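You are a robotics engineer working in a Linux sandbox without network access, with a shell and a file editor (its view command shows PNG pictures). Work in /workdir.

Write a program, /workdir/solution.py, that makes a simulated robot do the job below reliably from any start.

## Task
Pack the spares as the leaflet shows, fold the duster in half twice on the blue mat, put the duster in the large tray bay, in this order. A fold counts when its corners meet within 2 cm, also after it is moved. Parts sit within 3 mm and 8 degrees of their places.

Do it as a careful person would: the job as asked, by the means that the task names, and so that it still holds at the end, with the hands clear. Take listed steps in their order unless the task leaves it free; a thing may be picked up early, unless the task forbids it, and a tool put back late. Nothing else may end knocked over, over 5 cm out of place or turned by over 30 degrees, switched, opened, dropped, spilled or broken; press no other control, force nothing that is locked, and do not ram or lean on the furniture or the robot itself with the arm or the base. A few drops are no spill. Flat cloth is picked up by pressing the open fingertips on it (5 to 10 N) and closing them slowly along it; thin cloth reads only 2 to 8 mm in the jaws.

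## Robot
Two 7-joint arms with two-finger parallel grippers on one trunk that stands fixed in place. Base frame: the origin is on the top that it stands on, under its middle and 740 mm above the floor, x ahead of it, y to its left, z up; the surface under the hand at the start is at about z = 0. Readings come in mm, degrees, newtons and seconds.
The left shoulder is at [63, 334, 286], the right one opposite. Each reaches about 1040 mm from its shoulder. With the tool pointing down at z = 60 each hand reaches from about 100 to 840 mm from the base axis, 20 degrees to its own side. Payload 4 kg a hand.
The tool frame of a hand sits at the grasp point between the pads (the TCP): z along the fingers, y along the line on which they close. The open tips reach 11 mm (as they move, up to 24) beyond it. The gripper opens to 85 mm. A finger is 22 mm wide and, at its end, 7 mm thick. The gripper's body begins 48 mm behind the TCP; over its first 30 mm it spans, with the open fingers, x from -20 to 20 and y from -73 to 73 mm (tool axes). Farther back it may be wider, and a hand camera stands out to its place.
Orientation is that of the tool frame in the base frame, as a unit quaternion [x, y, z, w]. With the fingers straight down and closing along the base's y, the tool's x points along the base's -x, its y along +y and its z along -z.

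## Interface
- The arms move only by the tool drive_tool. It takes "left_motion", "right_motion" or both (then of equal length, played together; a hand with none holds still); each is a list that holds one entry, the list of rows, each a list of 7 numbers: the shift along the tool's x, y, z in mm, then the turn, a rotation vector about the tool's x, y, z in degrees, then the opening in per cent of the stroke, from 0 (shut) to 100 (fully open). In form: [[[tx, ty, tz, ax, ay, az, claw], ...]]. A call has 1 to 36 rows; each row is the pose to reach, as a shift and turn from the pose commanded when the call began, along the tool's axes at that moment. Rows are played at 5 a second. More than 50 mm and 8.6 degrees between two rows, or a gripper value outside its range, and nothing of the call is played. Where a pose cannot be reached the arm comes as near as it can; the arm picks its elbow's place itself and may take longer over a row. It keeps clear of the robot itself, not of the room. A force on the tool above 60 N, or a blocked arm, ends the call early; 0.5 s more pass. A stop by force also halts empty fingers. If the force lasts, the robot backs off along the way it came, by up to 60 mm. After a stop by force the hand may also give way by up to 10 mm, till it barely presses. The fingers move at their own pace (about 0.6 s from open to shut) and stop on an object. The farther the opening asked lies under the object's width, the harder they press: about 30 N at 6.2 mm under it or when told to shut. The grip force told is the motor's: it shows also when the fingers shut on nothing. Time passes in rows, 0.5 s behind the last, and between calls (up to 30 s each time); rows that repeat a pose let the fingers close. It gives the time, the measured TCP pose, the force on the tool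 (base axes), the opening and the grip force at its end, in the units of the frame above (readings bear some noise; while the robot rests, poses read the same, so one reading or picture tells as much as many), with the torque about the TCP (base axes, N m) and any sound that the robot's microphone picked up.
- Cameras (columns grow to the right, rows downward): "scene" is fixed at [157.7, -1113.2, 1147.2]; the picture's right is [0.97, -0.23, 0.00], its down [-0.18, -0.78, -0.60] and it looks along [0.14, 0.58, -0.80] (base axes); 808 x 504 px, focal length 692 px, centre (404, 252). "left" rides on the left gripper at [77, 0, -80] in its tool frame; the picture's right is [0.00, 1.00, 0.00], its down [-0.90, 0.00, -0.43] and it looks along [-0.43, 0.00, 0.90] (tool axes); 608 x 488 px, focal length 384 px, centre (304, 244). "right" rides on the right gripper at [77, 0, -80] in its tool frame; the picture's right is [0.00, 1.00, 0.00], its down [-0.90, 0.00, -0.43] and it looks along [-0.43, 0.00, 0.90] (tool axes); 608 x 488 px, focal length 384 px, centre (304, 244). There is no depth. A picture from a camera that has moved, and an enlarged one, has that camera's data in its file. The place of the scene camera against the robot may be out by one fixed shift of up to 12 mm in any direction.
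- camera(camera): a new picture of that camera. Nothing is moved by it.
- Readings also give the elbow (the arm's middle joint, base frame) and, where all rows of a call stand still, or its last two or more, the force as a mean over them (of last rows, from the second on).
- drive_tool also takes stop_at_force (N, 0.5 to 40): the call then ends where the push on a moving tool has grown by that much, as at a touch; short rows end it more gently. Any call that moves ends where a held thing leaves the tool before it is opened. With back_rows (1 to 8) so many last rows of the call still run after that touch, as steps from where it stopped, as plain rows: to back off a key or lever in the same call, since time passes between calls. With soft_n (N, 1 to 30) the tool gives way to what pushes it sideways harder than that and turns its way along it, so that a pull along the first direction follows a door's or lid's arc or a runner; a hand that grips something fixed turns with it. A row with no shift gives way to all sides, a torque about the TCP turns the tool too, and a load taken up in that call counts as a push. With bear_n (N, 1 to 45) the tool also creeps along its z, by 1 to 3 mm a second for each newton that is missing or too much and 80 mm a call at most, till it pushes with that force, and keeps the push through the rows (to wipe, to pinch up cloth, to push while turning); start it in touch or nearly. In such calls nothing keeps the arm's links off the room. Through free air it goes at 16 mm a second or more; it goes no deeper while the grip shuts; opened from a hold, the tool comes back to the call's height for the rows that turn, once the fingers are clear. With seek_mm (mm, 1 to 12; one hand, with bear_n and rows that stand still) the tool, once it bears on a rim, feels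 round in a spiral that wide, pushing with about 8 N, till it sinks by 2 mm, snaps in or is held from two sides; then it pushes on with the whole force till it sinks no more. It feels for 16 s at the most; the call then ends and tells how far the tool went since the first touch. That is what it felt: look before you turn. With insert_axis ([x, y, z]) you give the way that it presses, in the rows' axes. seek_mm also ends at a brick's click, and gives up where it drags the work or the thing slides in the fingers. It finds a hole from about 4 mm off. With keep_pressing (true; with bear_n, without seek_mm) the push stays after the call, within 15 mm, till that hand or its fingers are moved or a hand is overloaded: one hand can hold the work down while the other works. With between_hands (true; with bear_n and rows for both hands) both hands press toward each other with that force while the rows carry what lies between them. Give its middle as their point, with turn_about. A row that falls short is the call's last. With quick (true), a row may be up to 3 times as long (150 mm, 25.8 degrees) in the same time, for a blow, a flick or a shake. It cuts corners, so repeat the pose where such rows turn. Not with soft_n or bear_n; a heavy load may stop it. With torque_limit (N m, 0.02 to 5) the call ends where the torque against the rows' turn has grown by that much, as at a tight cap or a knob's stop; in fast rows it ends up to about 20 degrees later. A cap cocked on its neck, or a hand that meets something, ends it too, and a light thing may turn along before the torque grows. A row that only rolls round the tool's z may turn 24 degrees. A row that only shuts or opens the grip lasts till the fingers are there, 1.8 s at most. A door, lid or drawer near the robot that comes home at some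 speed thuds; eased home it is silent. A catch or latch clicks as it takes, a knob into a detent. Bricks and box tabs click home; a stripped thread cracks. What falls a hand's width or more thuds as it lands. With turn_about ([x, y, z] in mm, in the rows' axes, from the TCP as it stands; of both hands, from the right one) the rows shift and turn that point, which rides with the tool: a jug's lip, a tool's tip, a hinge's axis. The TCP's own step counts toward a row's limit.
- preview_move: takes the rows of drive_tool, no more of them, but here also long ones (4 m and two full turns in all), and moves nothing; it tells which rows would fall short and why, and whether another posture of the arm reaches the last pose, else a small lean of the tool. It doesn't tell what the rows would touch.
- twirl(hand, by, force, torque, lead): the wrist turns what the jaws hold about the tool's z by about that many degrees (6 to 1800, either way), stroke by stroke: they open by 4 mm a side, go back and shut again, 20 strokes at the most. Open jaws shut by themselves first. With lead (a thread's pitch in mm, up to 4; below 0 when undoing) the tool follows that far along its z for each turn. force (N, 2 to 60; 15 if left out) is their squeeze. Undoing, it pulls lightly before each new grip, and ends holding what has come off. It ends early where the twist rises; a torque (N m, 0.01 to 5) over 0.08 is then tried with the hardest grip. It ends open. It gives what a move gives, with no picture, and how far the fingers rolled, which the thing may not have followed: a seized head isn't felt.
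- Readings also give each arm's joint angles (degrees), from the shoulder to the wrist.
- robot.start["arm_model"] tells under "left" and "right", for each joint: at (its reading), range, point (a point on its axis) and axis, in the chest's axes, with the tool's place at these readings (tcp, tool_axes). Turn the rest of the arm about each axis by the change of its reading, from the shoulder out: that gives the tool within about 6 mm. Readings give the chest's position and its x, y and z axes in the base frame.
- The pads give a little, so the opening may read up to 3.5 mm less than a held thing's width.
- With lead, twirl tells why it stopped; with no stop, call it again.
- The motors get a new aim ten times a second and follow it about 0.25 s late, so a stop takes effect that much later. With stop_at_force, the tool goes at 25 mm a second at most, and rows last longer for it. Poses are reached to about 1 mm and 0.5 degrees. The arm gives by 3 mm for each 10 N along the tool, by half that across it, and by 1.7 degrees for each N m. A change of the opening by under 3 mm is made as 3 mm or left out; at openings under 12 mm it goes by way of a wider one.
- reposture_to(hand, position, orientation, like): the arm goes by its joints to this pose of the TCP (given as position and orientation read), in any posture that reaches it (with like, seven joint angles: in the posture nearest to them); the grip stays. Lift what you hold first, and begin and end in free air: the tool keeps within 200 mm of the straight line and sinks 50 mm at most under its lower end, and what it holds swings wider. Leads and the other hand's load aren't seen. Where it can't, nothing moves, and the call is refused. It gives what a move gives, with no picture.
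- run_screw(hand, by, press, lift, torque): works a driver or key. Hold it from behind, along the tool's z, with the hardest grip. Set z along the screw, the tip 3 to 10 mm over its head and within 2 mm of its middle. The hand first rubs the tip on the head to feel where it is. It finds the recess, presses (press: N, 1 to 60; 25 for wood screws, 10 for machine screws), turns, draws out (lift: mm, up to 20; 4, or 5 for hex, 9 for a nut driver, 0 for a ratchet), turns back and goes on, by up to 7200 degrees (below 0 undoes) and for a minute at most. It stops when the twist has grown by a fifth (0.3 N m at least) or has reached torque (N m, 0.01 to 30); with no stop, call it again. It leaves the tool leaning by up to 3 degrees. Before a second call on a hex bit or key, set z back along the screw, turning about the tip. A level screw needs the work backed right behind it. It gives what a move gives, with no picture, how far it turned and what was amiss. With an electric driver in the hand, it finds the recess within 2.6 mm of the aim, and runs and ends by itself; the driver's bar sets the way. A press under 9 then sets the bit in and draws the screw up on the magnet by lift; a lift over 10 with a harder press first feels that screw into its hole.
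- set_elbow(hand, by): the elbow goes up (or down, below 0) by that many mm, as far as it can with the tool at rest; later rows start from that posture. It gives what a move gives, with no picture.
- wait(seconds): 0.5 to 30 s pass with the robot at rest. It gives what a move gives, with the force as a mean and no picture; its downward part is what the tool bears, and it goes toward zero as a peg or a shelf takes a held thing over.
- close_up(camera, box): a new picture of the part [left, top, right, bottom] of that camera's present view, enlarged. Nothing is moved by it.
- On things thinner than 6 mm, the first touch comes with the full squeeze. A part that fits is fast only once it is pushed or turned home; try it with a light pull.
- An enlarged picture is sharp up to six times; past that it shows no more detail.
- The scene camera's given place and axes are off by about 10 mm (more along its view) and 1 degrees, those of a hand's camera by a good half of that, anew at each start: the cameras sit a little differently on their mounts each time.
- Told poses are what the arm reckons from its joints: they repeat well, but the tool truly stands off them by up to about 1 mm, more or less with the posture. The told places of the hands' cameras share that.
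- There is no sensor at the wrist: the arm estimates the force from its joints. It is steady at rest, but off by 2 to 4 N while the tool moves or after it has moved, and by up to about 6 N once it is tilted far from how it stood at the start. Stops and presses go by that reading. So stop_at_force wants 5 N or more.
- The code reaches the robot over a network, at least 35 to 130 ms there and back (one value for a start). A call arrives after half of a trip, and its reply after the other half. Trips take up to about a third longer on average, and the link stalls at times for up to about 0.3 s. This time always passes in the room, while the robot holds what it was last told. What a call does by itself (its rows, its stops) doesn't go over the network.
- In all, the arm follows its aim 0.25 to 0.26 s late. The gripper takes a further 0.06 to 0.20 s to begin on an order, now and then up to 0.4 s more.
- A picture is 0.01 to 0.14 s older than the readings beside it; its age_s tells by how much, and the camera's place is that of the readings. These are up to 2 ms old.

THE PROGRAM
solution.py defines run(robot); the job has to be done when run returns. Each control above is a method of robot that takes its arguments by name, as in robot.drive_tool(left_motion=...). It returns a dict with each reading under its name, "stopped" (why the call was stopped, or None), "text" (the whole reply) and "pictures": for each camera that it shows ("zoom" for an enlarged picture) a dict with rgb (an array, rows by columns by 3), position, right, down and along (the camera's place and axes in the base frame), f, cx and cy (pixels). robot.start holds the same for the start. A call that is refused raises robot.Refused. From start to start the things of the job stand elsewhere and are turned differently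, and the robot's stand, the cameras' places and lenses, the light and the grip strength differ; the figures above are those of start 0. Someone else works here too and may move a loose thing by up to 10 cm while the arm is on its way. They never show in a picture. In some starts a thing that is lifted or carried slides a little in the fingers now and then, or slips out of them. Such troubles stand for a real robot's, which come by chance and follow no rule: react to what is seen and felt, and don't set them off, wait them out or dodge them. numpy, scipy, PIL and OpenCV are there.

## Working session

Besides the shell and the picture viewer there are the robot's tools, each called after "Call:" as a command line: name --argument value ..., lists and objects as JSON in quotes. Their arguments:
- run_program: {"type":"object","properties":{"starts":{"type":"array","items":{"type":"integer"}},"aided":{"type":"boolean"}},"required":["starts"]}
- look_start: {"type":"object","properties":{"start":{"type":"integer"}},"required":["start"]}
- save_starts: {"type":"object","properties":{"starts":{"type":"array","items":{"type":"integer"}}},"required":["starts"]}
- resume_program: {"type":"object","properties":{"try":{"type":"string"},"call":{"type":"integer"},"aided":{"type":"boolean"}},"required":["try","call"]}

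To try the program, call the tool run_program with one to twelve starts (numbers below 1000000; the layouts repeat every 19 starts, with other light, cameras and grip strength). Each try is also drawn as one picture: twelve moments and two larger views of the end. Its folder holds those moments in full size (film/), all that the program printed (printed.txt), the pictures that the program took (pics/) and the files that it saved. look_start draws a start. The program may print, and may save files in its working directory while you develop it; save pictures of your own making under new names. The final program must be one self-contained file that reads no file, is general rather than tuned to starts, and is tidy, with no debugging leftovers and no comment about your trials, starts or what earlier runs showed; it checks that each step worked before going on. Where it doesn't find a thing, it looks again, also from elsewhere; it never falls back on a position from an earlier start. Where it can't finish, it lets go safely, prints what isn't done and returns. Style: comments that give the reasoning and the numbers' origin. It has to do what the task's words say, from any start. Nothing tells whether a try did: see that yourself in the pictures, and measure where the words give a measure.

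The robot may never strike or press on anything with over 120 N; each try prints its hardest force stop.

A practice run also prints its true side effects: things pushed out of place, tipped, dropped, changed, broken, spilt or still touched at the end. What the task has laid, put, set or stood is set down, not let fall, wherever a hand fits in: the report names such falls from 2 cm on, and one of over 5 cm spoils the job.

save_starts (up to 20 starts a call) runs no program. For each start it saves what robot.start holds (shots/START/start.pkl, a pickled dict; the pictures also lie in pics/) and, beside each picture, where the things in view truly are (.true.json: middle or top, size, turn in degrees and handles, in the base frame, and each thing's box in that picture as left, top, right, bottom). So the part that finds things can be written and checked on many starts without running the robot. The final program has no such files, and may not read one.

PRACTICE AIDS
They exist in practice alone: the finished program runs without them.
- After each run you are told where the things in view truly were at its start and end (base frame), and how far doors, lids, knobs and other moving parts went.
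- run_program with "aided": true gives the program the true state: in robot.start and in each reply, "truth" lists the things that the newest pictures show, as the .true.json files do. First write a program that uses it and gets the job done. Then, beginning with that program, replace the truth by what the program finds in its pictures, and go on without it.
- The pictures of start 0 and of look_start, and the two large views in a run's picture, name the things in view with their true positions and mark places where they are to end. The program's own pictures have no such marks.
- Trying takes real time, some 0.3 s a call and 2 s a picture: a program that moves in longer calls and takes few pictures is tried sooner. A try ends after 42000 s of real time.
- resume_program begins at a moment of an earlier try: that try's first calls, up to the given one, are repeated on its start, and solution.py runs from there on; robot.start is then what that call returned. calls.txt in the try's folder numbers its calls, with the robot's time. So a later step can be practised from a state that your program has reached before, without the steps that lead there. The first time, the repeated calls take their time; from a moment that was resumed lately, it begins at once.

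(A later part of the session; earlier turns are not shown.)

```bash
cd /workdir; sed -n 420,560p dev/src/g_fold.py; cat dev/src/z_run.py; cat dev/st.py; cat dev/dv.py
```

```text
        sunk = (arms.aim[hand].place - rows[0].place)[2] * UP
        for more in (9, 7, 0):
            arms.play({hand: [pose.shifted(sunk) for pose in rows]}, bear_n=12)
            shut, w = arms.aim[hand].but(gap=0.0), arms.width(hand)
            arms.go(3.0, **{hand: [shut.shifted(4 * UP)] * 3})
            log("  shoved", depth, sunk[2], w, arms.width(hand))
            # Jaws that stay wider than the doubled layers are propped open by a kink and grip only that.
            # A little more cloth between them tips it over.
            if arms.width(hand) < P["jam"][layers] or not more:
                break
            depth += more
            rows = poses(depth, more + 14)
            arms.go(3.0, **{hand: [rows[0].shifted(sunk + 4 * UP), rows[0].shifted(sunk)]})
        arms.go(8.0, **{hand: [shut.shifted(3 * inward + 15 * UP), shut.shifted(20 * inward + 45 * UP)]})
        view, bare = self.bench.look(hand), Frame(hem + 12 * inward, bearing(inward))
        behind = view.plan(view.colour("orange"), bare, CLOTH_TOP, 4, 1.0).mean()
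        log("  raised", arms.width(hand), behind, snap=view)
        if P["trust"] or behind < 0.3 and 1.0 < arms.width(hand):
            return depth
        arms.go(8.0, **{hand: [shut.shifted(3 * inward + 15 * UP), shut.shifted(2 * UP)]})
        self.unshove(hand, inward, depth)
        self.pat(hand, shut.yaw, [hem + d * inward for d in (depth - 10, depth / 2, 7)], layers)
        return False

    def unshove(self, hand, inward, depth):
        """Open by the outer finger alone, so that the hems spring back the way they were shoved."""
        held = self.arms.aim[hand]
        self.arms.play({hand: [held.shifted(-(gap - 4) / 2 * inward).but(gap=gap) for gap in np.linspace(14, depth, 4)]})
        self.arms.lift(110, hand, step=15.0)

    def fold_twice(self, outline, quad, attempt):
        """Turn the right end over onto the left one like a page. False if it wasn't got hold of."""
        arms = self.arms
        share, depth = P["grips2"][attempt % 4]
        start, end = (share * far + (1 - share) * near for far, near in ((quad[0], quad[3]), (quad[1], quad[2])))
        along = unit(end - start)
        start = outline.edge(start, along)
        if not (depth := self.shove("left", start, along, bearing(along) + 90, 2, depth)):
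            return False
        yaw, hinge = arms.aim["left"].yaw, at_height((start + end) / 2, 0)
        radius = (end - start) @ along / 2 - depth + 4
        # The fingers lean over with the page, so that the hem flops outward when they open.
        arms.go(12.0, left=[Pose.of_tips(hinge - (radius + P["long"] * t) * np.cos(np.pi * t) * along
                                         + (8 + P["z"] * t + P["arc"] * np.sin(np.pi * t)) * UP, yaw, -P["lean"] * t * along, 0.0)
                            for t in np.linspace(0, P["upto"], 9)[2:]])
        log("  held", arms.width("left"), snap=1)
        arms.jaws(2, left=P["open"])
        out = arms.aim["left"].but(lean=-P["lean2"] * along)
        arms.go(6.0, left=[out.shifted(P["out"] * along + P["up"] * UP), out.shifted((P["out"] + 5) * along + 60 * UP)])
        log("  turned", snap=1)
        across = unit(quad[1] - quad[2])
        self.smooth("left", [quad[1] - P["pin"] * along - v * across for v in P["lanes"]], along, 4)
        self.pat("left", yaw, [quad[1] - u * along - v * across for u in (20, 4) for v in (67, 47, 27, 7)], 4)
        return True

    def put_away(self, outline, quad, attempt):
        """Take it by the tip where all four corners meet, so that they can't part. It then hangs flat, and is
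        laid along the bay's diagonal. False if it wasn't got hold of."""
        arms, tray = self.arms, self.bench.tray
        inward = unit(unit(quad[0] - quad[1]) + unit(quad[2] - quad[1]))
        tip = quad[1] + ((outline.points - quad[1]) @ inward).min() * inward
        if not (depth := self.shove("right", tip, inward, bearing(inward) - 90, 4, (60, 64, 57)[attempt % 3])):
            return False
        held = arms.aim["right"].but(lean=0 * UP)
        arms.go(15.0, right=[held.shifted(d * inward + z * UP) for d, z in ((30, 90), (60, 175))])
        way, yaw, hang = unit(tray.u - tray.v), tray.yaw + 45, DUSTER / np.sqrt(2) - depth
        end = tray(*TIP_AT) - (depth - 4) * way

        def over(back, z, lean=0):
            return Pose.of_tips(at_height(end - back * way, z), yaw, lean * way, 0.0)
        arms.go(20.0, right=over(hang + 10, 215))
        arms.go(12.0, right=[over(hang, hang + 16), over(hang - 30, hang - 20), over(50, 65), over(-4, 28, 12), over(0, 12, 6)])
        log("  held", arms.width("right"), snap=1)
        self.unshove("right", -way, depth - 12)
        outline = self.view_tip(end + 10 * way, "open")
        self.lower_tip(end + (((outline.points - end) @ way).max() - 9) * way, way, yaw)
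        self.view_tip(end, "pressed")
        return True

    def view_tip(self, place, text):
        outline = Outline(self.bench.look("right", Pose.looking(place, 230, self.bench.tray.yaw + 180, 15)), TRAY_FLOOR + 6)
        log("  tip", text, snap=outline.view)
        return outline

    def lower_tip(self, tip, way, yaw):
        """The grip leaves the tip arched. Pressed straight down, its lowest corner would tuck under; so one
        finger draws the stack back over the slippery floor while the other comes down on the arch."""
        arms, gap = self.arms, 58.0

        def pose(t, z):
            lean = np.arcsin(26 * (1 - t) / (gap + 7))
            heel = at_height(tip - (36 * t + (gap + 10) * np.cos(lean)) * way, TRAY_FLOOR + 4 * LAYER + z)
            return Pose.of_tips(heel + (gap / 2 + 7) * (np.cos(lean) * way + np.sin(lean) * UP), yaw, np.degrees(lean) * way, gap)
        arms.go(right=pose(0, 60))
        arms.go(8.0, right=[pose(0, z) for z in (8, 2, -2)])
        arms.play({"right": [pose(t, -2 - 1.5 * t) for t in np.linspace(0, 1, 12)] + [pose(1, z) for z in (-3.5, 8, 45)]})

    def measure(self, hand, place, height):
        self.bench.park("left" if hand == "right" else "right")
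        outline = self.view_of(hand, place, height)
        quad = outline.quad(self.mat.yaw)
        log(" measure", lengths(quad), *outline.misfit(quad), outline.whole, show=True)
        return outline, quad

    def fold_and_stow(self):
        self.fold_once(self.spread())
        quad = self.measure("left", self.mat(30, 85), 500)[1]
        self.dress(quad, 2, 0, 1)
        for k in (0, 1):
            self.corner("left", quad, k)
        self.finish()

    def finish(self):
        any(self.fold_twice(*self.measure("left", self.mat(30, 85), 500), k) for k in range(4))
        outline, quad = self.measure("left", self.mat(-30, 85), 330)
        self.corner("left", quad, 1)
        self.put_away(outline, quad, 0) or any(self.put_away(*self.measure("left", self.mat(-30, 85), 330), k) for k in (1, 2))
        self.measure("right", self.bench.tray(*BAY_CENTRE), 330)


def closing(wide):
    """Openings for a slow pinch. Under 12 mm each step would go by way of a wider one, so the last stretch is one step."""
    return [wide, wide, wide, *np.arange(wide - 4, 12.5, -4), 0, 0, 0]


ROUNDS = 10
TIP_AT = (86.0, -141.0)
P = dict(bias=0, level={2: 45, 4: 14}, jam={2: 5.6, 4: 7.5}, trust=True, long=0, arc=70, z=10, lean=40, lean2=20, open=24.0, out=50, up=2, upto=1,
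         float=5.0, pin=88, lanes=(55, 16, 105), natural=0.6, grips2=((0.66, 50), (0.5, 54), (0.6, 47), (0.5, 57)))


def log(*words, show=False, snap=0):
    pass


def run(robot):
    bench = Bench(robot)
    bench.get_bearings()
    Packer(bench).pack_all()
"""dev: statistics harness for whole cloth runs (truth at each snap, corners listed top layer first)"""
import sys; sys.path.insert(0,'/workdir/dev')
from ex import *
ORD=[None]; B=[None]
def corners(r=None):
    t=cl.TRUTH[0] if r is None else next((t for t in r.get('truth',[]) if t['name']=='duster'),None)
    return np.array(t['own_corners']) if t and 'own_corners' in t else None
def text(C):
    if C is None: return ''
    b=B[0]; C=C if ORD[0] is None else C[ORD[0]]
    return show(np.c_[b.mat.local(C),C[:,2]])
def snap(name,s):
    b=B[0]
    if isinstance(s,View):
        C=corners(); name=name.strip()
        if C is not None and ORD[0] is not None and name in('tip','corner') and cl.spread_of(C)<90:
            keep(s.plan(s.rgb,Frame(C.mean(0),b.mat.yaw+90),10,64,.4)[40:280,:320],f'{dv.start_no()}:{dv.CALLS[0]} {name} {cl.spread_of(C):.0f}')
        elif name=='raised': keep(s.rgb,f'{dv.start_no()}:{dv.CALLS[0]} {name}')
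        return text(C)
    return text(corners(b.robot.camera(camera='scene'))) if cl.TRUTH[0] else ''
_fold_once=Folder.fold_once
def fold_once(s,quad,*a):
    C=corners()
    if C is not None: ORD[0]=[int(np.linalg.norm(C-quad[k],axis=1).argmin()) for k in(3,0,1,2)]
    dv.log(' FLAT',round(s.arms.now['time_s']),text(C)); pickle.dump(ORD[0],open('ord.pkl','wb'))
    return _fold_once(s,quad,*a)
import pickle
Folder.fold_once=fold_once
def attach(b,run=None):
    B[0]=b; dv.SNAP[0]=snap; dv.QUIET=True
    if run: ORD[0]=pickle.load(open(f'/workdir/runs/{run}/ord.pkl','rb')); pickle.dump(ORD[0],open('ord.pkl','wb'))
def probe(F,hand,yaw,spots,floor,deep=-1.5):
    a=F.arms; out=[]
    rows=[F.pressing(hand,s,yaw,0,16,7,deep,deep,floor=floor) for s in spots]
    a.go(**{hand:rows[0][0].shifted(50*UP)}); a.go(**{hand:rows[0][0]})
    last=rows[0][0]
    for r in rows:
        a.play({hand:[last]+r}); last=r[0]
        m=a.measured(hand); out.append((m.place[2]+m.turn.apply(24*UP)[2]-floor,a.force(hand)[2]))
    a.play({hand:[last]}); a.lift(110,hand)
    return np.array(out)
def endscan(F):
    b=F.bench; tray=b.tray
    o=F.view_of('right',tray(*BAY_CENTRE),330)
    if not o.area or tray.local(o.middle)[0]<-100: return
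    q=o.quad(tray.yaw); c=q[3]; inward=unit(q[1]-q[3]); C=corners()
    if np.any(abs(tray.local(c)-BAY_CENTRE)>(95,85)): return
    ds=(-8,70,52,40,30,22,16,10,4)
    z=probe(F,'right',bearing(inward)-90,[c+(d-7)*inward for d in ds],TRAY_FLOOR)
    f=Frame(c,bearing(inward)); C=C[ORD[0]]
    dv.log(' scan',' '.join(f'{x:.0f},{y:.0f},{h:.0f}' for (x,y),h in zip(f.local(C),C[:,2])),f'|{cl.spread_of(C):.0f} z',' '.join(f'{d}:{h-z[0,0]:.1f}' for d,(h,_) in zip(ds,z)))
    F.view_tip(c,'scanned')
import sys,os,pickle,re; sys.path.insert(0,'/workdir/dev')
import numpy as np, importlib, main
importlib.reload(main)
np.set_printoptions(precision=1,suppress=True,linewidth=170)
def fmt(w):
    if isinstance(w,(float,np.floating)): return f'{w:.2f}'.rstrip('0').rstrip('.')
    return str(w)
LOG=[]; BENCH=[]
SNAP=[None]
def log(*w,show=False,snap=0):
    if snap and SNAP[0]: w=(*w,SNAP[0](w[0],snap))
    s=' '.join(map(fmt,w)); LOG.append(s)
    with open('log.txt','a') as f: f.write(f'[{CALLS[0]}] '+s+'\n')
    if (show and not QUIET) or VERBOSE: print(s)
    if BENCH and BENCH[0].tray is not None:
        b=BENCH[0]; pickle.dump(dict(mount=b.mount,white=b.white,tray=(b.tray.centre,b.tray.yaw),mat=b.mat and (b.mat.centre,b.mat.yaw)),open('bench.pkl','wb'))
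VERBOSE=False; QUIET=False; CALLS=[0]
main.log=log
_init=main.Bench.__init__
class Counted:
    def __init__(s,r): s._r=r
    def __getattr__(s,k):
        a=getattr(s._r,k)
        if not callable(a) or k=='Refused': return a
        def f(*x,**y):
            CALLS[0]+=1; r=a(*x,**y)
            if 'left_joint angles' in r:
                with open('joints.txt','a') as fj: fj.write(f"{CALLS[0]} "+' | '.join(' '.join(f'{x:.0f}' for x in (*r[h+'_position'],))+' : '+' '.join(f'{x:.0f}' for x in r[h+'_joint angles']) for h in main.HANDS)+'\n')
            if k=='drive_tool':
                st=r['stopped']; note=[]
                if st and 'as was asked' not in st: note.append(st[:150])
                for h in main.HANDS:
                    F=np.array(r[h+'_contact_force'])
                    if np.linalg.norm(F)>12: note.append(f'{h} F {F}')
                    if r[h+'_elbow'][2]<260: note.append(f"{h} elbow {r[h+'_elbow']}")
                note+=[f'{q}: {str(r[q])[:100]}' for q in r if not q.startswith(('stops so far','left_','right_','chest','time_s','text','truth','pictures','stopped','left joints allow','right joints allow'))]
                if note: log('  !!',*note)
            return r
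        return f
def init(s,robot): _init(s,Counted(robot)); BENCH[:]=[s]
main.Bench.__init__=init
def start_no(): return int(re.search(r'start(\d+)',os.getcwd()).group(1))
def restore(robot,run,call=0):
    """Bench with the calibration of an earlier try, for resume_program"""
    b=main.Bench(robot); d=pickle.load(open(f'/workdir/runs/{run}/bench.pkl','rb')); CALLS[0]=call
    b.mount,b.white,b.tray=d['mount'],d['white'],main.Frame(*d['tray']); b.mat=d['mat'] and main.Frame(*d['mat'])
    return b
_play=main.Arms.play
def play(s,rows,**o):
    ok=_play(s,rows,**o)
    if not ok and not s.now['stopped']: log('  !! short',*[(h[0],(s.measured(h).place-r[-1].place).round().tolist()) for h,r in rows.items()])
    return ok
main.Arms.play=play
```

```bash
cd /workdir; cat dev/ex5.py; cat dev/ex3.py | head -70; cat dev/src/f_outline.py
```

```text
"""dev: drag carry by the fold-2 edge"""
from ex3 import *
def begin4(robot,run,call):
    b,F,a,mat=setup(robot,run,call); attach(b,run); return b,F,a,mat
def nose(b,F,o,q,depth,share=.5,force=8,level=14,out=12):
    a=F.arms; step=4*LAYER
    inward=unit(q[1]+q[2]-q[0]-q[3]); hem=o.edge(share*q[0]+(1-share)*q[3],inward); yaw=135+wrap(bearing(inward)-90-135)
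    rows=[Pose.of_tips(at_height(hem,MAT_TOP+step/2)+(depth-max(g,8)/2)*inward,yaw,np.degrees(step/(max(g,level)+7))*inward,g) for g in closing(depth+out)]
    b.park('left'); a.go(right=rows[0].shifted(60*UP)); a.go(15.,right=rows[0].shifted(14*UP)); a.touch('right',23)
    sunk=(a.aim['right'].place-rows[0].place)[2]*UP
    a.play({'right':[p.shifted(sunk) for p in rows]},bear_n=force)
    dv.log('  clamped',sunk[2],a.width('right')); side(b,hem+50*inward,'shut')
    return hem+(depth-4)*inward,-inward
def drag(b,F,at,way,lean=25,top=46):
    a=F.arms; tray=b.tray
    def T(p,z,d,l=lean): return Pose.of_tips(at_height(p,z),135+wrap(bearing(d)+90-135),-l*d,0.)
    gate=tray(-150,-45); d=unit(at_height(gate-at-25*way,0)); u=tray.u
    a.go(10.,right=[T(at+3*way,14,way,15),T(at+25*way,24,unit(way+d))]); side(b,at-40*way,'raised')
    a.go(15.,right=[T(at+25*way+50*d,24,d),T(gate-30*d,30,d),T(gate,top,unit(d+u))]); side(b,gate-60*d,'gate')
    a.go(12.,right=[T(tray(-100,-60),top,u),T(tray(-40,-64),top-8,u)]); side(b,tray(-100,-60),'on rim')
    a.go(12.,right=[T(tray(20,-64),24,u),T(tray(78,-64),14,u,20)]); side(b,tray(0,-64),'in')
    a.jaws(3,right=24); a.go(10.,right=a.aim['right'].shifted(8*u+10*UP)); a.lift(120,'right')
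    eye(b,'right','end',Pose.looking(tray(0,-64),260,tray.yaw+180,10))
import st
def begin1(robot,run,call):
    b,F,a,mat=setup(robot,run,call); attach(b); return b,F,a,mat
def prelip(b,F,o,q,at=48,depth=48,end=22):
    a=F.arms; al=unit(q[0]-q[3]); inward=np.cross(UP,al); hem=o.edge(q[3]+at*al,inward); yaw=135+wrap(bearing(inward)+90-135)
    rows=[Pose.of_tips(at_height(hem,MAT_TOP+.5)+(depth-max(g,8)/2)*inward,yaw,np.degrees(LAYER/50)*inward,g) for g in closing(depth+8) if g>=end]
    b.park('right'); a.go(left=rows[0].shifted(60*UP)); a.go(15.,left=rows[0].shifted(12*UP)); a.touch('left',21)
    sunk=(a.aim['left'].place-rows[0].place)[2]*UP
    a.play({'left':[p.shifted(sunk) for p in rows+rows[-1:]]},bear_n=8); side(b,hem+20*inward,'arched',.6)
    a.go(8.,left=[a.aim['left'].shifted(-2*inward+4*UP).but(gap=end+14),a.aim['left'].shifted(40*UP).but(gap=end+14)]); a.lift(110,'left'); side(b,hem+20*inward,'lip',.6)
def jgrip(b,F,o,q,share=.66,depth=30,out=14,lean=0):
    a=F.arms; step=2*LAYER
    start,end=(share*f+(1-share)*n for f,n in((q[0],q[3]),(q[1],q[2]))); along=unit(end-start); length=DUSTER
    hem=end-length*along; yaw=135+wrap(bearing(along)-90-135)
    rows=[Pose.of_tips(at_height(hem,MAT_TOP+step/2)+(depth-max(g,8)/2)*along,yaw,np.degrees(step/(max(g,14)+7))*along,g) for g in closing(depth+out)]
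    a.go(left=rows[0].shifted(60*UP)); a.go(15.,left=rows[0].shifted(14*UP)); a.touch('left',23)
    sunk=(a.aim['left'].place-rows[0].place)[2]*UP; eye(b,'left','down')
    a.play({'left':[p.shifted(sunk) for p in rows]},bear_n=8)
    dv.log('  clamped',sunk[2],a.width('left')); eye(b,'left','shut')
    return hem,end,along,yaw
def turn(b,F,hem,end,along,yaw,held=28,arc=62,lean=45,z=16,long=0):
    a=F.arms; hinge=at_height((hem+end)/2,0); r=DUSTER/2-held
    T=lambda t:Pose.of_tips(hinge-(r+long*t)*np.cos(np.pi*t)*along+(8+z*t+arc*np.sin(np.pi*t))*UP,yaw,-lean*t*t*along,0.)
    a.go(10.,left=[T(t) for t in(.12,.25,.37,.5)]); side(b,hinge+40*UP,'up'); eye(b,'left','up')
    a.go(10.,left=[T(t) for t in(.62,.75,.87,1)]); side(b,hinge+70*along,'over'); eye(b,'left','over')
    a.jaws(2,left=16); p=a.aim['left']
    a.go(5.,left=[p.shifted(32*along+2*UP),p.shifted(25*along+45*UP).but(lean=p.lean*.6)]); a.go(left=Pose(p.place+100*UP,yaw,gap=0.)); side(b,hinge+70*along,'turned',.7)
def knead(F,tip,inward,wide=42,narrow=16,inset=8,layers=4,force=7,hand='left'):
    a=F.arms; yaw=150+wrap(bearing(inward)-60,180)
    P=lambda g:Pose.of_tips(at_height(tip,MAT_TOP+layers*LAYER)+(inset+wide-g/2)*inward,yaw,0*UP,g)
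    gaps=[wide,wide,*np.arange(wide-4,narrow,-4),narrow,narrow,*np.arange(narrow+4,wide,4),wide,wide]
    a.go(**{hand:P(wide).shifted(60*UP)}); a.go(8.,**{hand:[P(wide).shifted(z*UP) for z in(16,6,1,-2)]})
    k=gaps.index(narrow)+2
    a.play({hand:[P(g).shifted(-2*UP) for g in gaps[:k]]}); eye(F.bench,hand,'arched')
    a.play({hand:[P(g).shifted(-2*UP) for g in gaps[k:]]+[P(wide).shifted(z*UP) for z in(6,40)]}); a.lift(110,hand)
def peek(b,F,q,k,text):
    frame=Frame(q[k],bearing(q[0]-q[1])+90*k)
    v=b.look('left',Pose.looking(frame(-30,-20),150,F.yaw+45+45*k,35)); keep(v.rgb[60:330,124:484],text); dv.log('  state',text,st_text(corners()))
"""dev: fold 2 by a nested midline ridge"""
from st import *
SV=[]
def side(b,p,text,k=1.):
    if not SV: SV.append(View(b.robot.camera(camera='scene')['pictures']['scene']))
    x,y=SV[0].project(p); r=b.robot.close_up(camera='scene',box=[int(x-80*k),int(y-60*k),int(x+80*k),int(y+60*k)])
    keep(r['pictures']['zoom']['rgb'],f'{dv.start_no()} '+text); dv.log('  state',text,st_text(corners(r)))
st_text=text
def eye(b,hand,text,pose=None):
    v=b.look(hand,pose); keep(v.rgb[:456],f'{dv.start_no()} '+text); dv.log('  state',text,st_text(corners())); return v
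def order2(b):
    """half fold: T right, B right, B left, T left (by height)"""
    C=corners(b.robot.camera(camera='scene')); u=b.mat.local(C)[:,0]; r,l=np.argsort(-u)[:2],np.argsort(-u)[2:]
    r=r[np.argsort(-C[r,2])]; l=l[np.argsort(C[l,2])]; ORD[0]=[*r,*l]
def begin(robot,run,call):
    b,F,a,mat=setup(robot,run,call); attach(b); order2(b); return b,F,a,mat
def edge_pose(at,out,yaw,pitch,gap,z):
    """fingers pitched so that their edge on the side `out` is lowest, and lies at `at`, height z"""
    s=np.radians(pitch)
    return Pose.of_tips(at_height(at,z)-11*np.cos(s)*out+11*np.sin(s)*UP,yaw,-pitch*out,gap)
def expose(F,hand,hem,out,yaw,gap,by,pitch=10,inside=12):
    a=F.arms; z=MAT_TOP+2*LAYER
    E=lambda d,h:edge_pose(hem-d*out,out,yaw,pitch,gap,z+h)
    a.go(**{hand:E(inside,60)}); a.go(8.,**{hand:[E(inside,8),E(inside,2),E(inside,-1),E(inside,-1)]})
    a.go(4.,**{hand:[E(inside+by,-1),E(inside+by,-1),E(inside+by,20)]})
def seed(F,hand,hem,out,yaw,gap,inside,pitch=10,force=8,end=0):
    a=F.arms; E=lambda h,g:edge_pose(hem-inside*out,out,yaw,pitch,g,MAT_TOP+LAYER+h)
    a.go(15.,**{hand:E(12,gap)}); a.touch(hand,21); sunk=(a.aim[hand].place-E(0,gap).place)[2]
    a.play({hand:[E(sunk,g) for g in closing(gap) if g>=end]},bear_n=force); dv.log('  seeded',sunk,a.width(hand))
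def hem_line(o,hem,out,half):
    """the silhouette under both fingers"""
    al=np.cross(out,UP); l,r=(o.edge(hem+k*half*al,-out) for k in(-1,1))
    out=np.cross(UP,unit(r-l)); return (l+r)/2,out
def two_seeds(b,F,q,o,gap=76,by=28,inside=7,end=0):
    a=F.arms
    out=unit(q[0]+q[1]-q[2]-q[3]); hem=o.edge((q[0]+q[1])/2,-out); near=o.edge((q[2]+q[3])/2,out); yaw=135+wrap(bearing(out)+180-135)
    expose(F,'left',hem,out,yaw,gap,by)
    v=eye(b,'left','exposed',Pose.looking(hem-20*out,190,yaw,20,gap=gap))
    hem,out2=hem_line(Outline(v,CLOTH_TOP),hem,out,gap/2+3); yaw2=135+wrap(bearing(out2)+180-135)
    seed(F,'left',hem,out2,yaw2,gap,inside,end=end); side(b,hem-60*out,'seed 1')
    a.jaws(3,left=34); a.lift(90,'left')
    o=Outline(eye(b,'left','ruck',Pose.looking(hem-70*out,300,yaw,12)),CLOTH_TOP)
    near,out3=hem_line(o,near,-out,gap/2+3)
    seed(F,'left',near,-out,yaw,gap,16,pitch=0,end=end) if 0 else seed(F,'left',near,-out,yaw,gap,3,pitch=0,end=end); side(b,hem-60*out,'seed 2')
    a.jaws(3,left=34); a.lift(90,'left')
    eye(b,'left','ruck',Pose.looking(hem-70*out,300,yaw,12)); eye(b,'left','ruck',Pose.looking(hem-20*out,200,yaw,55))
    return (hem+near)/2,out,yaw
def clamp(b,F,at,yaw,gap=60,z=8,hand='right'):
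    a=F.arms; b.park(OTHER[hand]); g=Pose.of_tips(at_height(at,MAT_TOP+z),yaw,0*UP,0).but(gap=gap)
    a.go(**{hand:g.shifted(70*UP)}); a.go(12.,**{hand:g}); a.play({hand:[g.but(gap=x) for x in closing(gap)[2:]]}); dv.log('  clamped',a.width(hand))
def lay(b,F,end,way,yaw,floor=MAT_TOP,hand='right',path=((170,163),(155,133),(118,98),(80,58),(40,23),(0,9))):
    a=F.arms; T=[Pose.of_tips(at_height(end-d*way,floor+z),yaw,0*UP,0) for d,z in path]
    a.go(20.,**{hand:T[0]}); side(b,T[0].place-100*UP,'hung'); a.go(12.,**{hand:T[1:]})


# --------------------------------------------------------------------------- the duster's shape

class Corner:
    """A tip of the silhouette: where it is, the ways its two edges run, the angle between them, and
    how like a square corner of one flat layer it is (0 to 1). A place on a hem may stand in for the
    corner that lies `short` mm farther on."""

    def __init__(self, place, edges, angle, clean, short=0.0):
        self.place, self.edges, self.angle, self.clean, self.short = place, edges, angle, clean, short


class Outline:
    """The duster's silhouette on the level z: `points` in the base frame, anticlockwise, a millimetre apart."""
    HALF = 400

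    def __init__(self, view, z):
        self.view, self.frame = view, Frame(view.place, 0)
        cover = np.uint8(self.plan(view.colour("orange"), z) > 0.5)
        blobs = cv2.findContours(cv2.morphologyEx(cover, cv2.MORPH_OPEN, np.ones((3, 3), np.uint8)),
                                 cv2.RETR_EXTERNAL, cv2.CHAIN_APPROX_NONE)[0]
        blob = max(blobs, key=cv2.contourArea, default=None)
        self.area = 0.0 if blob is None else cv2.contourArea(blob)
        if self.area < 3500:   # the oil dropper has its colour too, but even a tight wad is larger
            self.area = 0.0
            return
        self.mask = cv2.drawContours(np.zeros_like(cover), [blob], 0, 1, -1) > 0
        ring = blob[:, 0, ::-1] - float(self.HALF)
        ring = ring if cv2.contourArea(np.float32(ring), oriented=True) > 0 else ring[::-1]
        ring = ndimage.gaussian_filter1d(ring, 1.2, axis=0, mode="wrap")
        run = np.r_[0, np.cumsum(np.linalg.norm(np.diff(ring, axis=0), axis=1))]
        self.points = self.frame(*(np.interp(np.arange(run[-1]), run, x) for x in ring.T), z)
        self.middle = self.frame(*(np.argwhere(self.mask).mean(axis=0) - self.HALF), z)
        x, y = view.project(self.points).T
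        # Shut fingers reach up to row 310 in the middle of the picture, their knuckles to row 420.
        self.whole = bool(np.all((abs(x - 304) < 298) & (y > 5) & (y < np.clip(250 + abs(x - 304), 304, 410))))
        # Where the cloth slopes, its nap shines pale; the edge of a layer casts a shadow.
        depth, light = (cv2.GaussianBlur(self.plan(image, z), (0, 0), 1.5) for image in (view.rg - view.bg, view.light))
        self.flat = self.mask & (depth > np.percentile(depth[self.mask], 85) - 0.22) & (np.hypot(*np.gradient(light)) < 0.02)

    def plan(self, image, z):
        return self.view.plan(image, self.frame, z, self.HALF, 1.0)

    def likeness(self, place, inward, angle, radius):
        """How well the cloth round `place` agrees with a flat wedge of that angle: overlap over union."""
        u, v = np.mgrid[-radius:radius + 1, -radius:radius + 1]
        near = np.hypot(u, v) < radius
        wedge = near & (abs(wrap(bearing((u, v)) - inward)) < angle / 2)
        a, b = np.round(self.frame.local(place)).astype(int) + self.HALF
        mask, flat = (np.pad(m, radius)[a:a + len(u), b:b + len(u)] for m in (self.mask, self.flat))
        return (flat & wedge).sum() / (mask & near | wedge).sum()

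    def corners(self):
        ahead, back = (np.roll(self.points, k, axis=0) - self.points for k in (-26, 26))
        angles = (bearing(back.T) - bearing(ahead.T)) % 360
        found = []
        for i in np.flatnonzero((angles == ndimage.minimum_filter1d(angles, 41, mode="wrap")) & (angles < 135)):
            ring = np.roll(self.points, -i, axis=0)
            found.append(Corner(ring[0], [unit(ring[40 * k] - ring[6 * k]) for k in (1, -1)], angles[i],
                                self.likeness(ring[0], bearing(ahead[i]) + angles[i] / 2, 90, 50)))
        return found

    def pairs(self):
        """Places that two hands might take: any two tips, or a clean corner and a place far along its hem.
        The corner at that hem's end is often doubled over, and only falls open if it is left free."""
        corners = self.corners()
        pairs = [(a, b) for a in corners for b in corners if a is not b]
        for corner in (c for c in corners if c.clean > 0.6):
            ring = np.roll(self.points, -np.linalg.norm(self.points - corner.place, axis=1).argmin(), axis=0)
            for k in (1, -1):
                end, held = ring[240 * k % len(ring)], ring[220 * k % len(ring)]
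                if np.linalg.norm(end - corner.place) > 232 and self.straight(corner.place, end):
                    back = unit(ring[190 * k] - end)
                    stand_in = Corner(end, [back], 180, self.likeness(held, bearing(back) - 90 * k, 180, 32), DUSTER - 240)
                    pairs += [(corner, stand_in), (stand_in, corner)]
        return pairs

    def straight(self, a, b):
        """Whether the silhouette runs straight from a to b."""
        along = a + np.linspace(0.1, 0.9, 17)[:, None] * (b - a)
        return np.linalg.norm(along[:, None] - self.points, axis=2).min(axis=1).max() < 12

    def edge(self, near, inward):
        """The place by `near` where a finger that comes along `inward` meets the silhouette."""
        way = Frame(near, bearing(inward))
        x, y = way.local(self.points).T
        met = x[(abs(y) < 11) & (abs(x) < 45)]
        return way(np.median(met) if len(met) else 0.0, 0, near[2])

    def quad(self, yaw):
        """Corners of the four straight lines that fit it best, anticlockwise from the one nearest to yaw + 45."""
        centre, _, turn = cv2.minAreaRect(np.float32(self.points[:, :2]))
        lines = []
        for k in range(4):
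            side = Frame(centre, yaw + wrap(turn - yaw, 90) + 90 * k)
            x, y = side.local(self.points).T
            on = self.points[(x > 0.5 * x.max()) & (abs(y) < 0.75 * abs(y).max()), :2]
            dx, dy, x0, y0 = cv2.fitLine(np.float32(on), cv2.DIST_L1, 0, 0.01, 0.001).ravel()
            lines.append((dy, -dx, dx * y0 - dy * x0))
        meets = np.cross(lines, np.roll(lines, -1, axis=0))
        return np.c_[meets[:, :2] / meets[:, 2:], np.full(4, self.points[0, 2])]

    def misfit(self, quad):
        """How far each corner of the quad is from the silhouette, and the silhouette at worst from its sides."""
        sides = np.float32(quad[:, :2])
        return (np.linalg.norm(quad[:, None] - self.points, axis=2).min(axis=1),
                max(abs(cv2.pointPolygonTest(sides, (float(x), float(y)), True)) for x, y, _ in self.points[::3]))


def layers_at(view, frame):
    """Of a stack that fills the quarter u, v < 0 of `frame`: the corner of its top layer, and the corner
    that shows farthest from it, each as (u, v). The edge of a layer shows on the next one as a thin dark line."""
    half, step = 70, 0.5
    cover = np.uint8(view.plan(view.colour("orange"), frame, frame.centre[2] + 7, half, step) > 0.5)
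    inner = np.float32(cv2.erode(cover, np.ones((7, 7), np.uint8)))
    light = view.plan(view.light + view.rg / 2, frame, frame.centre[2] + 7, half, step) * inner
    wide, fine = (cv2.GaussianBlur(light, (0, 0), s) / (cv2.GaussianBlur(inner, (0, 0), s) + 1e-6) for s in (5, 1))
    # Averaged along either hem, the line has no gaps where the layers touch, and the grain is down to 0.005.
    lines = np.max([ndimage.gaussian_filter((wide - fine) * inner, blur) for blur in ((9, 0), (0, 9))], axis=0)
    marks, _ = ndimage.label(lines > 0.019, np.ones((3, 3)))
    spans = np.array([0] + [np.hypot(a.stop - a.start, b.stop - b.start) * step for a, b in ndimage.find_objects(marks)])
    free = (cover > 0) & (spans[marks] < 18)
    # Rays from well inside end where the top layer does.
    ways, reach = np.array([heading(a)[:2] for a in np.arange(0, 91)]), np.arange(0, 100, step)
    cells = (-48 + ways[:, None] * reach[:, None] + half) / step
    ends = ndimage.median_filter(reach[ndimage.map_coordinates(free, cells.T, order=0).argmin(axis=0)], 5)
    rim = -48 + ways * ends[:, None]
    cloth = np.argwhere(cover) * step - half
    top, tips = rim[rim.sum(axis=1).argmax()], cloth[(cloth @ [[1, 1, 0.4], [0.4, 1, 1]]).argmax(axis=0)]
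    return top, tips[np.linalg.norm(tips - top, axis=1).argmax()]


def lengths(quad):
    """Of a quad's sides: far, left, near, right."""
    return np.linalg.norm(quad - np.roll(quad, -1, axis=0), axis=1)
```

```bash
cd /workdir; cat dev/src/a_head.py dev/src/c_move.py dev/src/d_bench.py
```

```text
"""Pack the spares, fold the duster twice on the mat and lay it in the large tray bay.

Lengths are in mm and angles in degrees. Sizes of the things are their catalogue sizes;
where the things stand is always read from the pictures of the two hand cameras.
"""
import cv2
import numpy as np
from scipy import ndimage
from scipy.optimize import least_squares
from scipy.spatial.transform import Rotation

HANDS = ("left", "right")
UP = np.array([0.0, 0.0, 1.0])
STROKE = 85.0                              # full opening of the jaws
CAMERA_AT = np.array([77.0, 0.0, -80.0])   # hand camera in the tool frame
CAMERA_TILT = 25.5                         # its axis against the tool's: asin(0.43)
WRIST = 310.0                              # TCP to the centre of the wrist
SHOULDER = {"left": np.array([63.0, 334, 286]), "right": np.array([63.0, -334, 286])}
FOLDED_ARM = 262.0                         # least shoulder-to-wrist span the elbow allows

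# The tray in its own frame: u along the rows of holders, v from the bay to the holders.
TRAY_HALF = (113.0, 165.0)
TRAY_FLOOR, TRAY_RIM = 4.0, 24.0
BAY_CENTRE = (0.0, -64.0)
DIVIDER = 31.0                             # v of the wall between the bay and the holders
RING_TOP, RING_WALL = 20.0, 3.0
MAT_HALF, MAT_TOP = 190.0, 3.0
DUSTER = 270.0                             # side of the open duster


class Spare:
    """A part. `bands` are its stretches as (colour, width, (from height, to height)), the telling one
    first; `tips` is the height above its foot at which the fingertips hold it; `seat` is its holder
    in the tray frame and `holder` that holder's colour."""

    def __init__(self, name, size, height, bands, tips, seat, holder):
        self.name, self.size, self.height, self.bands = name, size, height, bands
        self.tips, self.seat, self.holder = tips, seat, holder
        self.colour, _, self.band = bands[0]
        self.boxy = size[0] != size[1]
        self.two_headed = bands[0][0] == bands[-1][0]   # both ends look alike from afar
        self.radius = np.hypot(*size) / 2 if self.boxy else size[0] / 2
        self.play = 1.0 if self.boxy else 1.5     # between it and its holder, each side
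        self.skin, self.normals, self.paint = self.sample()
        self.colours = np.array([colour for colour, _, _ in bands])[self.paint]

    def sample(self):
        """Some 300 evenly spread points of the surface, with their normals and their band's number."""
        x, y, z = grid = np.mgrid[-20:20, -20:20, -2:66] + 0.5
        solid = np.zeros(x.shape, int)
        for k, (_, width, (low, high)) in enumerate(self.bands):
            across = (abs(x) < width / 2) & (abs(y) < self.size[1] / 2) if self.boxy else np.hypot(x, y) < width / 2
            solid[across & (low < z) & (z < high)] = k + 1
        slope = -np.array(np.gradient(ndimage.gaussian_filter(np.float32(solid > 0), 1.0)))
        shell = np.flatnonzero((solid > 0) & ~ndimage.binary_erosion(solid > 0))
        chosen = np.random.default_rng(0).permutation(shell)[:300]
        normals = slope.reshape(3, -1).T[chosen]
        normals /= np.linalg.norm(normals, axis=1, keepdims=True) + 1e-9
        return grid.reshape(3, -1).T[chosen] + normals / 2, normals, solid.ravel()[chosen] - 1


def nozzle(colour, u):
    return Spare(colour + " nozzle", (18, 18), 46, ((colour, 18, (13, 31)), ("amber", 18, (0, 13))), 19, (u, 65), colour)


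# In the order of the leaflet's steps 2 to 7, each with the holder that the leaflet shows.
SPARES = (
    Spare("oil dropper", (30, 30), 74, (("amber", 30, (1, 47)), ("amber", 23, (47, 52)), ("plain", 16, (52, 64))),
          26, (-81, 129), "amber"),
    Spare("grease pot", (36, 36), 32, (("blue", 36, (24, 32)), ("plain", 34, (0, 24))), 20, (-27, 129), "blue"),
    Spare("test wire spool", (33, 33), 34, (("black", 33, (32, 34)), ("copper", 30, (2, 32)), ("black", 33, (0, 2))),
          20, (27, 129), "brown"),
    Spare("fuse pack", (36, 22), 32, (("plain", 36, (0, 32)),), 19, (81, 129), "bright"),
    Spare("spare sensor", (22, 22), 46, (("black", 22, (36, 46)), ("plain", 21, (0, 36))), 22, (81, 65), "black"),
    nozzle("green", 27), nozzle("yellow", -27), nozzle("red", -81),
)
RINGED = tuple(s for s in SPARES if s.holder in ("amber", "blue", "green", "yellow", "red"))   # these mark the tray


class Trouble(Exception):
    """A step that could not be finished."""


def heading(angle):
    a = np.radians(angle)
    return np.array([np.cos(a), np.sin(a), 0.0])


def bearing(d):
    return np.degrees(np.arctan2(d[1], d[0]))


def wrap(angle, period=360.0):
    return (angle + period / 2) % period - period / 2


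def unit(d):
    return d / max(np.linalg.norm(d), 1e-9)


def at_height(p, z):
    return np.array([p[0], p[1], z], float)


class Frame:
    """A place and a turn on the table; calling it maps (u, v, z) to the base frame."""

    def __init__(self, centre, yaw):
        self.centre, self.yaw = at_height(centre, 0), float(yaw)
        self.u, self.v = heading(yaw), heading(yaw + 90)

    def __call__(self, u, v, z=0.0):
        u, v, z = (np.asarray(x, float)[..., None] for x in (u, v, z))
        return self.centre + u * self.u + v * self.v + z * UP

    def local(self, p):
        d = np.asarray(p, float)[..., :2] - self.centre[:2]
        return np.stack([d @ self.u[:2], d @ self.v[:2]], -1)


# --------------------------------------------------------------------------- motion

def tip_length(gap):
    """How far the fingertips stand beyond the TCP: the linkage draws them back as the jaws open."""
    return float(np.interp(gap, (0, 20, 45, 60, STROKE), (24, 24, 21.5, 18, 11)))


class Pose:
    """A TCP pose. At yaw 0 the jaws close along the base's y, and the camera is always on the side
    yaw + 180. `lean` is a level vector: where the fingers point, and by how many degrees off plumb.
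    The wrists can turn from yaw -30 to 300, so yaws are never wrapped."""

    def __init__(self, place, yaw, lean=np.zeros(3), gap=None):
        self.place, self.yaw, self.lean, self.gap = np.array(place, float), yaw, np.array(lean, float), gap

    @property
    def turn(self):
        tip = Rotation.from_rotvec(np.cross(self.lean, UP), degrees=True)
        return tip * Rotation.from_euler("z", self.yaw, degrees=True) * Rotation.from_quat([0, 1, 0, 0])

    def but(self, **changes):
        return Pose(**{**vars(self), **changes})

    def shifted(self, d):
        return self.but(place=self.place + d)

    def toward(self, other, t):
        mix = [a + t * (b - a) for a, b in zip((self.place, self.yaw, self.lean), (other.place, other.yaw, other.lean))]
        return Pose(*mix, other.gap)

    def eased(self, hand, way=None):
        """Near its own foot the arm can't hold the tool plumb, as the elbow folds only so far. Lean the
        fingers toward `way` (by default toward the foot) until the wrist is far enough out."""
        way = unit(at_height(SHOULDER[hand] - self.place, 0)) if way is None else way
        for extra in np.arange(0, 45, 0.5):
            pose = self.but(lean=self.lean + extra * way)
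            if np.linalg.norm(pose.place - pose.turn.apply(WRIST * UP) - SHOULDER[hand]) >= FOLDED_ARM:
                break
        return pose

    @staticmethod
    def of_tips(tips, yaw, lean, gap):
        """The pose that has the middle between the fingertips at `tips`."""
        pose = Pose(tips, yaw, lean, gap)
        return pose.shifted(-pose.turn.apply(tip_length(gap) * UP))

    @staticmethod
    def looking(target, distance, yaw, slant=0.0, gap=0.0):
        """The pose whose camera looks at `target`, `slant` degrees off straight down."""
        pose = Pose(target, yaw, (CAMERA_TILT - slant) * heading(yaw + 180), gap)
        axis = np.array([-np.sin(np.radians(CAMERA_TILT)), 0, np.cos(np.radians(CAMERA_TILT))])
        return pose.shifted(-pose.turn.apply(distance * axis + CAMERA_AT))


class Arms:
    """Absolute moves on top of drive_tool, whose rows count from the pose last commanded."""

    def __init__(self, robot):
        self.robot, self.now = robot, robot.start
        self.aim, self.unsure = {}, set()
        for hand in HANDS:
            self.aim[hand] = self.measured(hand, 0.0).but(gap=min(self.width(hand), STROKE))

    def measured(self, hand, near=None):
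        turn = Rotation.from_quat(self.now[hand + "_orientation"])
        axis = turn.apply(UP)
        lean = unit(at_height(axis, 0)) * np.degrees(np.arccos(np.clip(-axis[2], -1, 1)))
        yaw = bearing((Rotation.from_rotvec(np.cross(UP, lean), degrees=True) * turn).apply([-1, 0, 0]))
        near = self.aim[hand].yaw if near is None else near
        gap = self.aim[hand].gap if hand in self.aim else None
        return Pose(self.now[hand + "_position"], near + wrap(yaw - near), lean, gap)

    def width(self, hand):
        return self.now[hand + "_gripper_width"]

    def force(self, hand):
        return np.array(self.now[hand + "_contact_force"], float)

    def motions(self, rows):
        """{hand: [Pose, ...]} as the robot takes it: along the tool's axes, from the pose last commanded."""
        motions = {}
        for hand, poses in rows.items():
            back = self.aim[hand].turn.inv()
            motions[hand + "_motion"] = [[
                [*back.apply(p.place - self.aim[hand].place).tolist(),
                 *(back * p.turn).as_rotvec(degrees=True).tolist(),
                 float(np.clip((p.gap or 0) / STROKE * 100, 0, 100))] for p in poses]]
        return motions

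    def can(self, rows):
        """Whether the arms could pass through {hand: [Pose, ...]}, by the robot's own reckoning."""
        return "fall short" not in self.robot.preview_move(**self.motions(rows))["text"]

    def play(self, rows, **options):
        """Drive through {hand: [Pose, ...]}. True if every row was played and reached."""
        for first in range(0, len(next(iter(rows.values()))), 36):
            chunk = {hand: poses[first:first + 36] for hand, poses in rows.items()}
            self.now = self.robot.drive_tool(**self.motions(chunk), **options)
            done = not self.now["stopped"]
            for hand, poses in chunk.items():
                self.aim[hand] = poses[-1]
                there = self.measured(hand)
                off = np.linalg.norm(there.place - poses[-1].place)
                twist = np.degrees((there.turn.inv() * poses[-1].turn).magnitude())
                loaded = np.linalg.norm(self.force(hand)) > 5
                # After a stop or a press the robot's aim is only roughly known, and a loaded arm gives:
                # take the reading for it, and once more when the hand is next in free air.
                if self.now["stopped"] or "bear_n" in options or off > 8 or twist > 3:
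                    self.aim[hand] = there
                    self.unsure.add(hand)
                    done = done and ("bear_n" in options or (off < 15 and twist < 5))
                elif not loaded and (hand in self.unsure or off > 2.5 or twist > 1):
                    self.aim[hand] = there
                    self.unsure.discard(hand)
            if not done:
                return False
        return True

    def go(self, step=45.0, ease=None, **ways):
        """Straight lines through the waypoints given as left= and right=, `step` mm a row. Other
        keywords go to drive_tool. A waypoint without a gap keeps the jaws as they are."""
        options = {k: ways.pop(k) for k in list(ways) if k not in HANDS}
        ways = {hand: way if isinstance(way, list) else [way] for hand, way in ways.items()}
        rows = {hand: [self.aim[hand]] for hand in ways}
        for goals in zip(*ways.values()):
            legs = {}
            for hand, goal in zip(ways, goals):
                start = rows[hand][-1]
                legs[hand] = start, goal.but(gap=start.gap if goal.gap is None else goal.gap).eased(hand, ease)
            # A row may turn by 8.6 degrees; 6.5 leaves room for the easing on the way.
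            count = int(np.ceil(max(max(np.linalg.norm(a.place - b.place) / step,
                                        (abs(a.yaw - b.yaw) + np.linalg.norm(a.lean - b.lean)) / 6.5, 0.1)
                                    for a, b in legs.values())))
            while True:
                new = {hand: [a] + [a.toward(b, k / count).eased(hand, ease) for k in range(1, count + 1)]
                       for hand, (a, b) in legs.items()}
                jerk = max((p.turn.inv() * q.turn).magnitude() for r in new.values() for p, q in zip(r, r[1:]))
                if np.degrees(jerk) < 8.3 or count > 100:
                    break
                count += 1 + count // 4
            for hand in ways:
                rows[hand] += new[hand][1:]
        return self.play({hand: r[1:] for hand, r in rows.items()}, **options)

    def reposture(self, hand, pose, joints):
        """Go there by the joints, into the posture nearest to these angles, if the robot finds a way."""
        try:
            self.now = self.robot.reposture_to(hand=hand, position=pose.place.tolist(),
                                               orientation=pose.turn.as_quat().tolist(), like=joints)
        except self.robot.Refused:
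            return
        self.aim[hand] = self.measured(hand, pose.yaw)

    def settle(self, hand, pose):
        """Go there and take out what the joints' friction leaves over, about a millimetre."""
        self.go(30.0, **{hand: pose})
        for _ in range(2):
            there = self.measured(hand)
            if np.linalg.norm((there.place - pose.place)[:2]) < 0.4:
                break
            self.aim[hand] = there
            self.go(**{hand: pose})

    def jaws(self, steps=1, **gaps):
        self.play({hand: [self.aim[hand].but(gap=self.aim[hand].gap + (gap - self.aim[hand].gap) * k / steps)
                          for k in range(1, steps + 1)] for hand, gap in gaps.items()})

    def lift(self, z, *hands, step=30.0):
        """Straight up to that height, for those of the hands that are lower."""
        ways = {h: self.aim[h].but(place=at_height(self.aim[h].place, z)) for h in hands if self.aim[h].place[2] < z}
        return self.go(step, **ways) if ways else True

    def touch(self, hand, depth, force=5.0):
        """Sink by `depth` at most, until something is felt. True if it was."""
        self.go(3.0, stop_at_force=force, **{hand: self.aim[hand].shifted(-depth * UP)})
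        return "force" in (self.now["stopped"] or "")


# --------------------------------------------------------------------------- the bench

PARKED = {"left": Pose((220, 110, 330), 135), "right": Pose((420, -470, 330), 135)}
ELBOW_UP = {"left": [54, -5, 0, 107, 0, 78, -2], "right": [-21, 10, 0, 91, 0, 79, -21]}   # joints there, with the rolls at 0
HOVER = 165.0   # TCP height from which what lies under the tool shows clear of the fingers and their load


class Bench:
    """The robot with what it has learnt about its cameras and the table."""

    def __init__(self, robot):
        self.robot, self.arms = robot, Arms(robot)
        self.mount = {hand: np.zeros(6) for hand in HANDS}
        self.white = {hand: np.ones(3) for hand in HANDS}
        self.tray = self.mat = None

    def look(self, hand, pose=None):
        if pose is not None:
            self.arms.go(**{hand: pose})
        picture = self.robot.camera(camera=hand)["pictures"][hand]
        return View(picture, self.mount[hand], self.white[hand])

    def park(self, hand):
        """Up and back toward the arm's own side, in one line: a stretched arm can't go straight up.
        Work near its foot can wind the upper arm round, which would cost it reach; that is undone here."""
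        arms, pose = self.arms, PARKED[hand]
        if np.linalg.norm(arms.aim[hand].place - pose.place) > 5:
            arms.go(**{hand: pose})
        if abs(np.subtract(arms.now[hand + "_joint angles"], ELBOW_UP[hand])).max() > 35:
            arms.reposture(hand, pose, ELBOW_UP[hand])

    def find_tray(self):
        """Look over the right arm's part of the table until the tray shows."""
        for x, y in ((400, -430), (480, -300), (420, -600), (300, -560), (560, -460)):
            tray = self.look("right", Pose((x, y, 330), 135)).tray()
            if tray is not None:
                self.tray = tray
                return
        raise Trouble("the tray was not found")

    def rings(self, view, reach, spares=RINGED):
        """Sightings of those empty holders that lie clear of the picture's edge and the fingers."""
        found = []
        for spare in spares:
            x, y = view.project(self.tray(*spare.seat, RING_TOP / 2))
            if 35 < x < 573 and 35 < y < (255 if abs(x - 304) < 150 else 300):
                centre, quality = view.holder(spare, self.tray, reach)
                if quality > 0.4:
                    found.append((view, spare, view.project(centre)))
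        return found

    def learn_tray(self):
        """Find the tray. Its grey floor tells the right camera's colour cast, its rings the true mount."""
        self.find_tray()
        # Near and far, turned and shifted: only so do a mount's shift and its twist come apart.
        views = [self.look("right", Pose(self.tray(u, v, z), self.tray.yaw + yaw)) for u, v, z, yaw in
                 ((-30, 30, 300, 180), (-20, 90, 170, 180), (-30, 70, 160, 265), (40, 110, 290, 265), (-30, 110, 170, 90))]
        floor = np.concatenate([view.plan(view.rgb, Frame(self.tray(u, -10), 0), TRAY_FLOOR, 16, 2).reshape(-1, 3)
                                for view in views for u in (-55, 55)])
        grey = np.median(floor[floor.min(axis=1) > 75], axis=0)   # not the fingers, nor outside the picture
        self.white["right"] = grey / grey[1]
        for view in views:
            view.set_white(self.white["right"])
        for reach in (20, 5):
            seen = [s for view in views for s in self.rings(view, reach)]
            if len(seen) < 10:
                return False
            self.mount["right"], self.tray, miss = fit_mount(
                views, lambda tray: [view.project(tray(*spare.seat, (TRAY_FLOOR + RING_TOP) / 2)) - px for view, spare, px in seen],
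                self.tray, self.mount["right"])
        log("calibrated right", self.mount["right"], len(seen), miss, self.tray.centre, self.tray.yaw)
        return miss < 0.6

    def learn_mat(self):
        """Find the mat, with its u toward the tray. Its blue and its edges calibrate the left camera."""
        for x, y in ((130, -110), (300, -100), (200, 50), (250, -220)):
            view = self.look("left", Pose.looking((x, y, 0), 480, 135))
            if (mat := view.mat()) is not None:
                break
        else:
            return False
        toward = bearing(self.tray.centre - mat.centre)
        self.mat = mat = Frame(mat.centre, toward + wrap(mat.yaw - toward, 90))
        blue = np.median(view.rgb[view.colour("mat") > 0.9], axis=0)
        self.white["left"] = blue / blue[1] / np.exp((-0.31, 0, 0.26))   # the mat's own colour under white light
        views = [self.look("left", Pose.looking(mat(u, v), distance, mat.yaw + yaw, slant)) for u, v, distance, yaw, slant in
                 ((-40, 40, 480, 180, 0), (-110, 150, 240, 180, 25), (-70, 90, 330, 100, 20), (90, 110, 250, 180, 5), (20, 90, 400, 260, 10))]
        for reach in (25, 6):
            seen = [(view, k, view.mat_edge(Frame(self.mat.centre, self.mat.yaw + k), reach)) for view in views for k in (0, 90, 180, 270)]
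            if sum(len(px) for _, _, px in seen) < 60:
                return False
            self.mount["left"], self.mat, miss = fit_mount(
                views, lambda mat: [(Frame(mat.centre, mat.yaw + k).local(view.hit(px, MAT_TOP))[:, 0] - MAT_HALF)
                                    * view.f / view.place[2] for view, k, px in seen], self.mat, self.mount["left"])
        log("calibrated left", self.mount["left"], sum(len(px) for _, _, px in seen), miss, self.mat.centre, self.mat.yaw, show=True)
        return miss < 0.6

    def get_bearings(self):
        self.arms.jaws(left=0, right=0)   # shut fingers hide least of the picture
        self.park("left")
        if not any(self.learn_tray() for _ in range(3)):
            raise Trouble("the right camera could not be calibrated on the tray's rings")
        self.park("right")
        if not any(self.learn_mat() for _ in range(3)):
            raise Trouble("the blue mat was not found")
        self.park("left")
```

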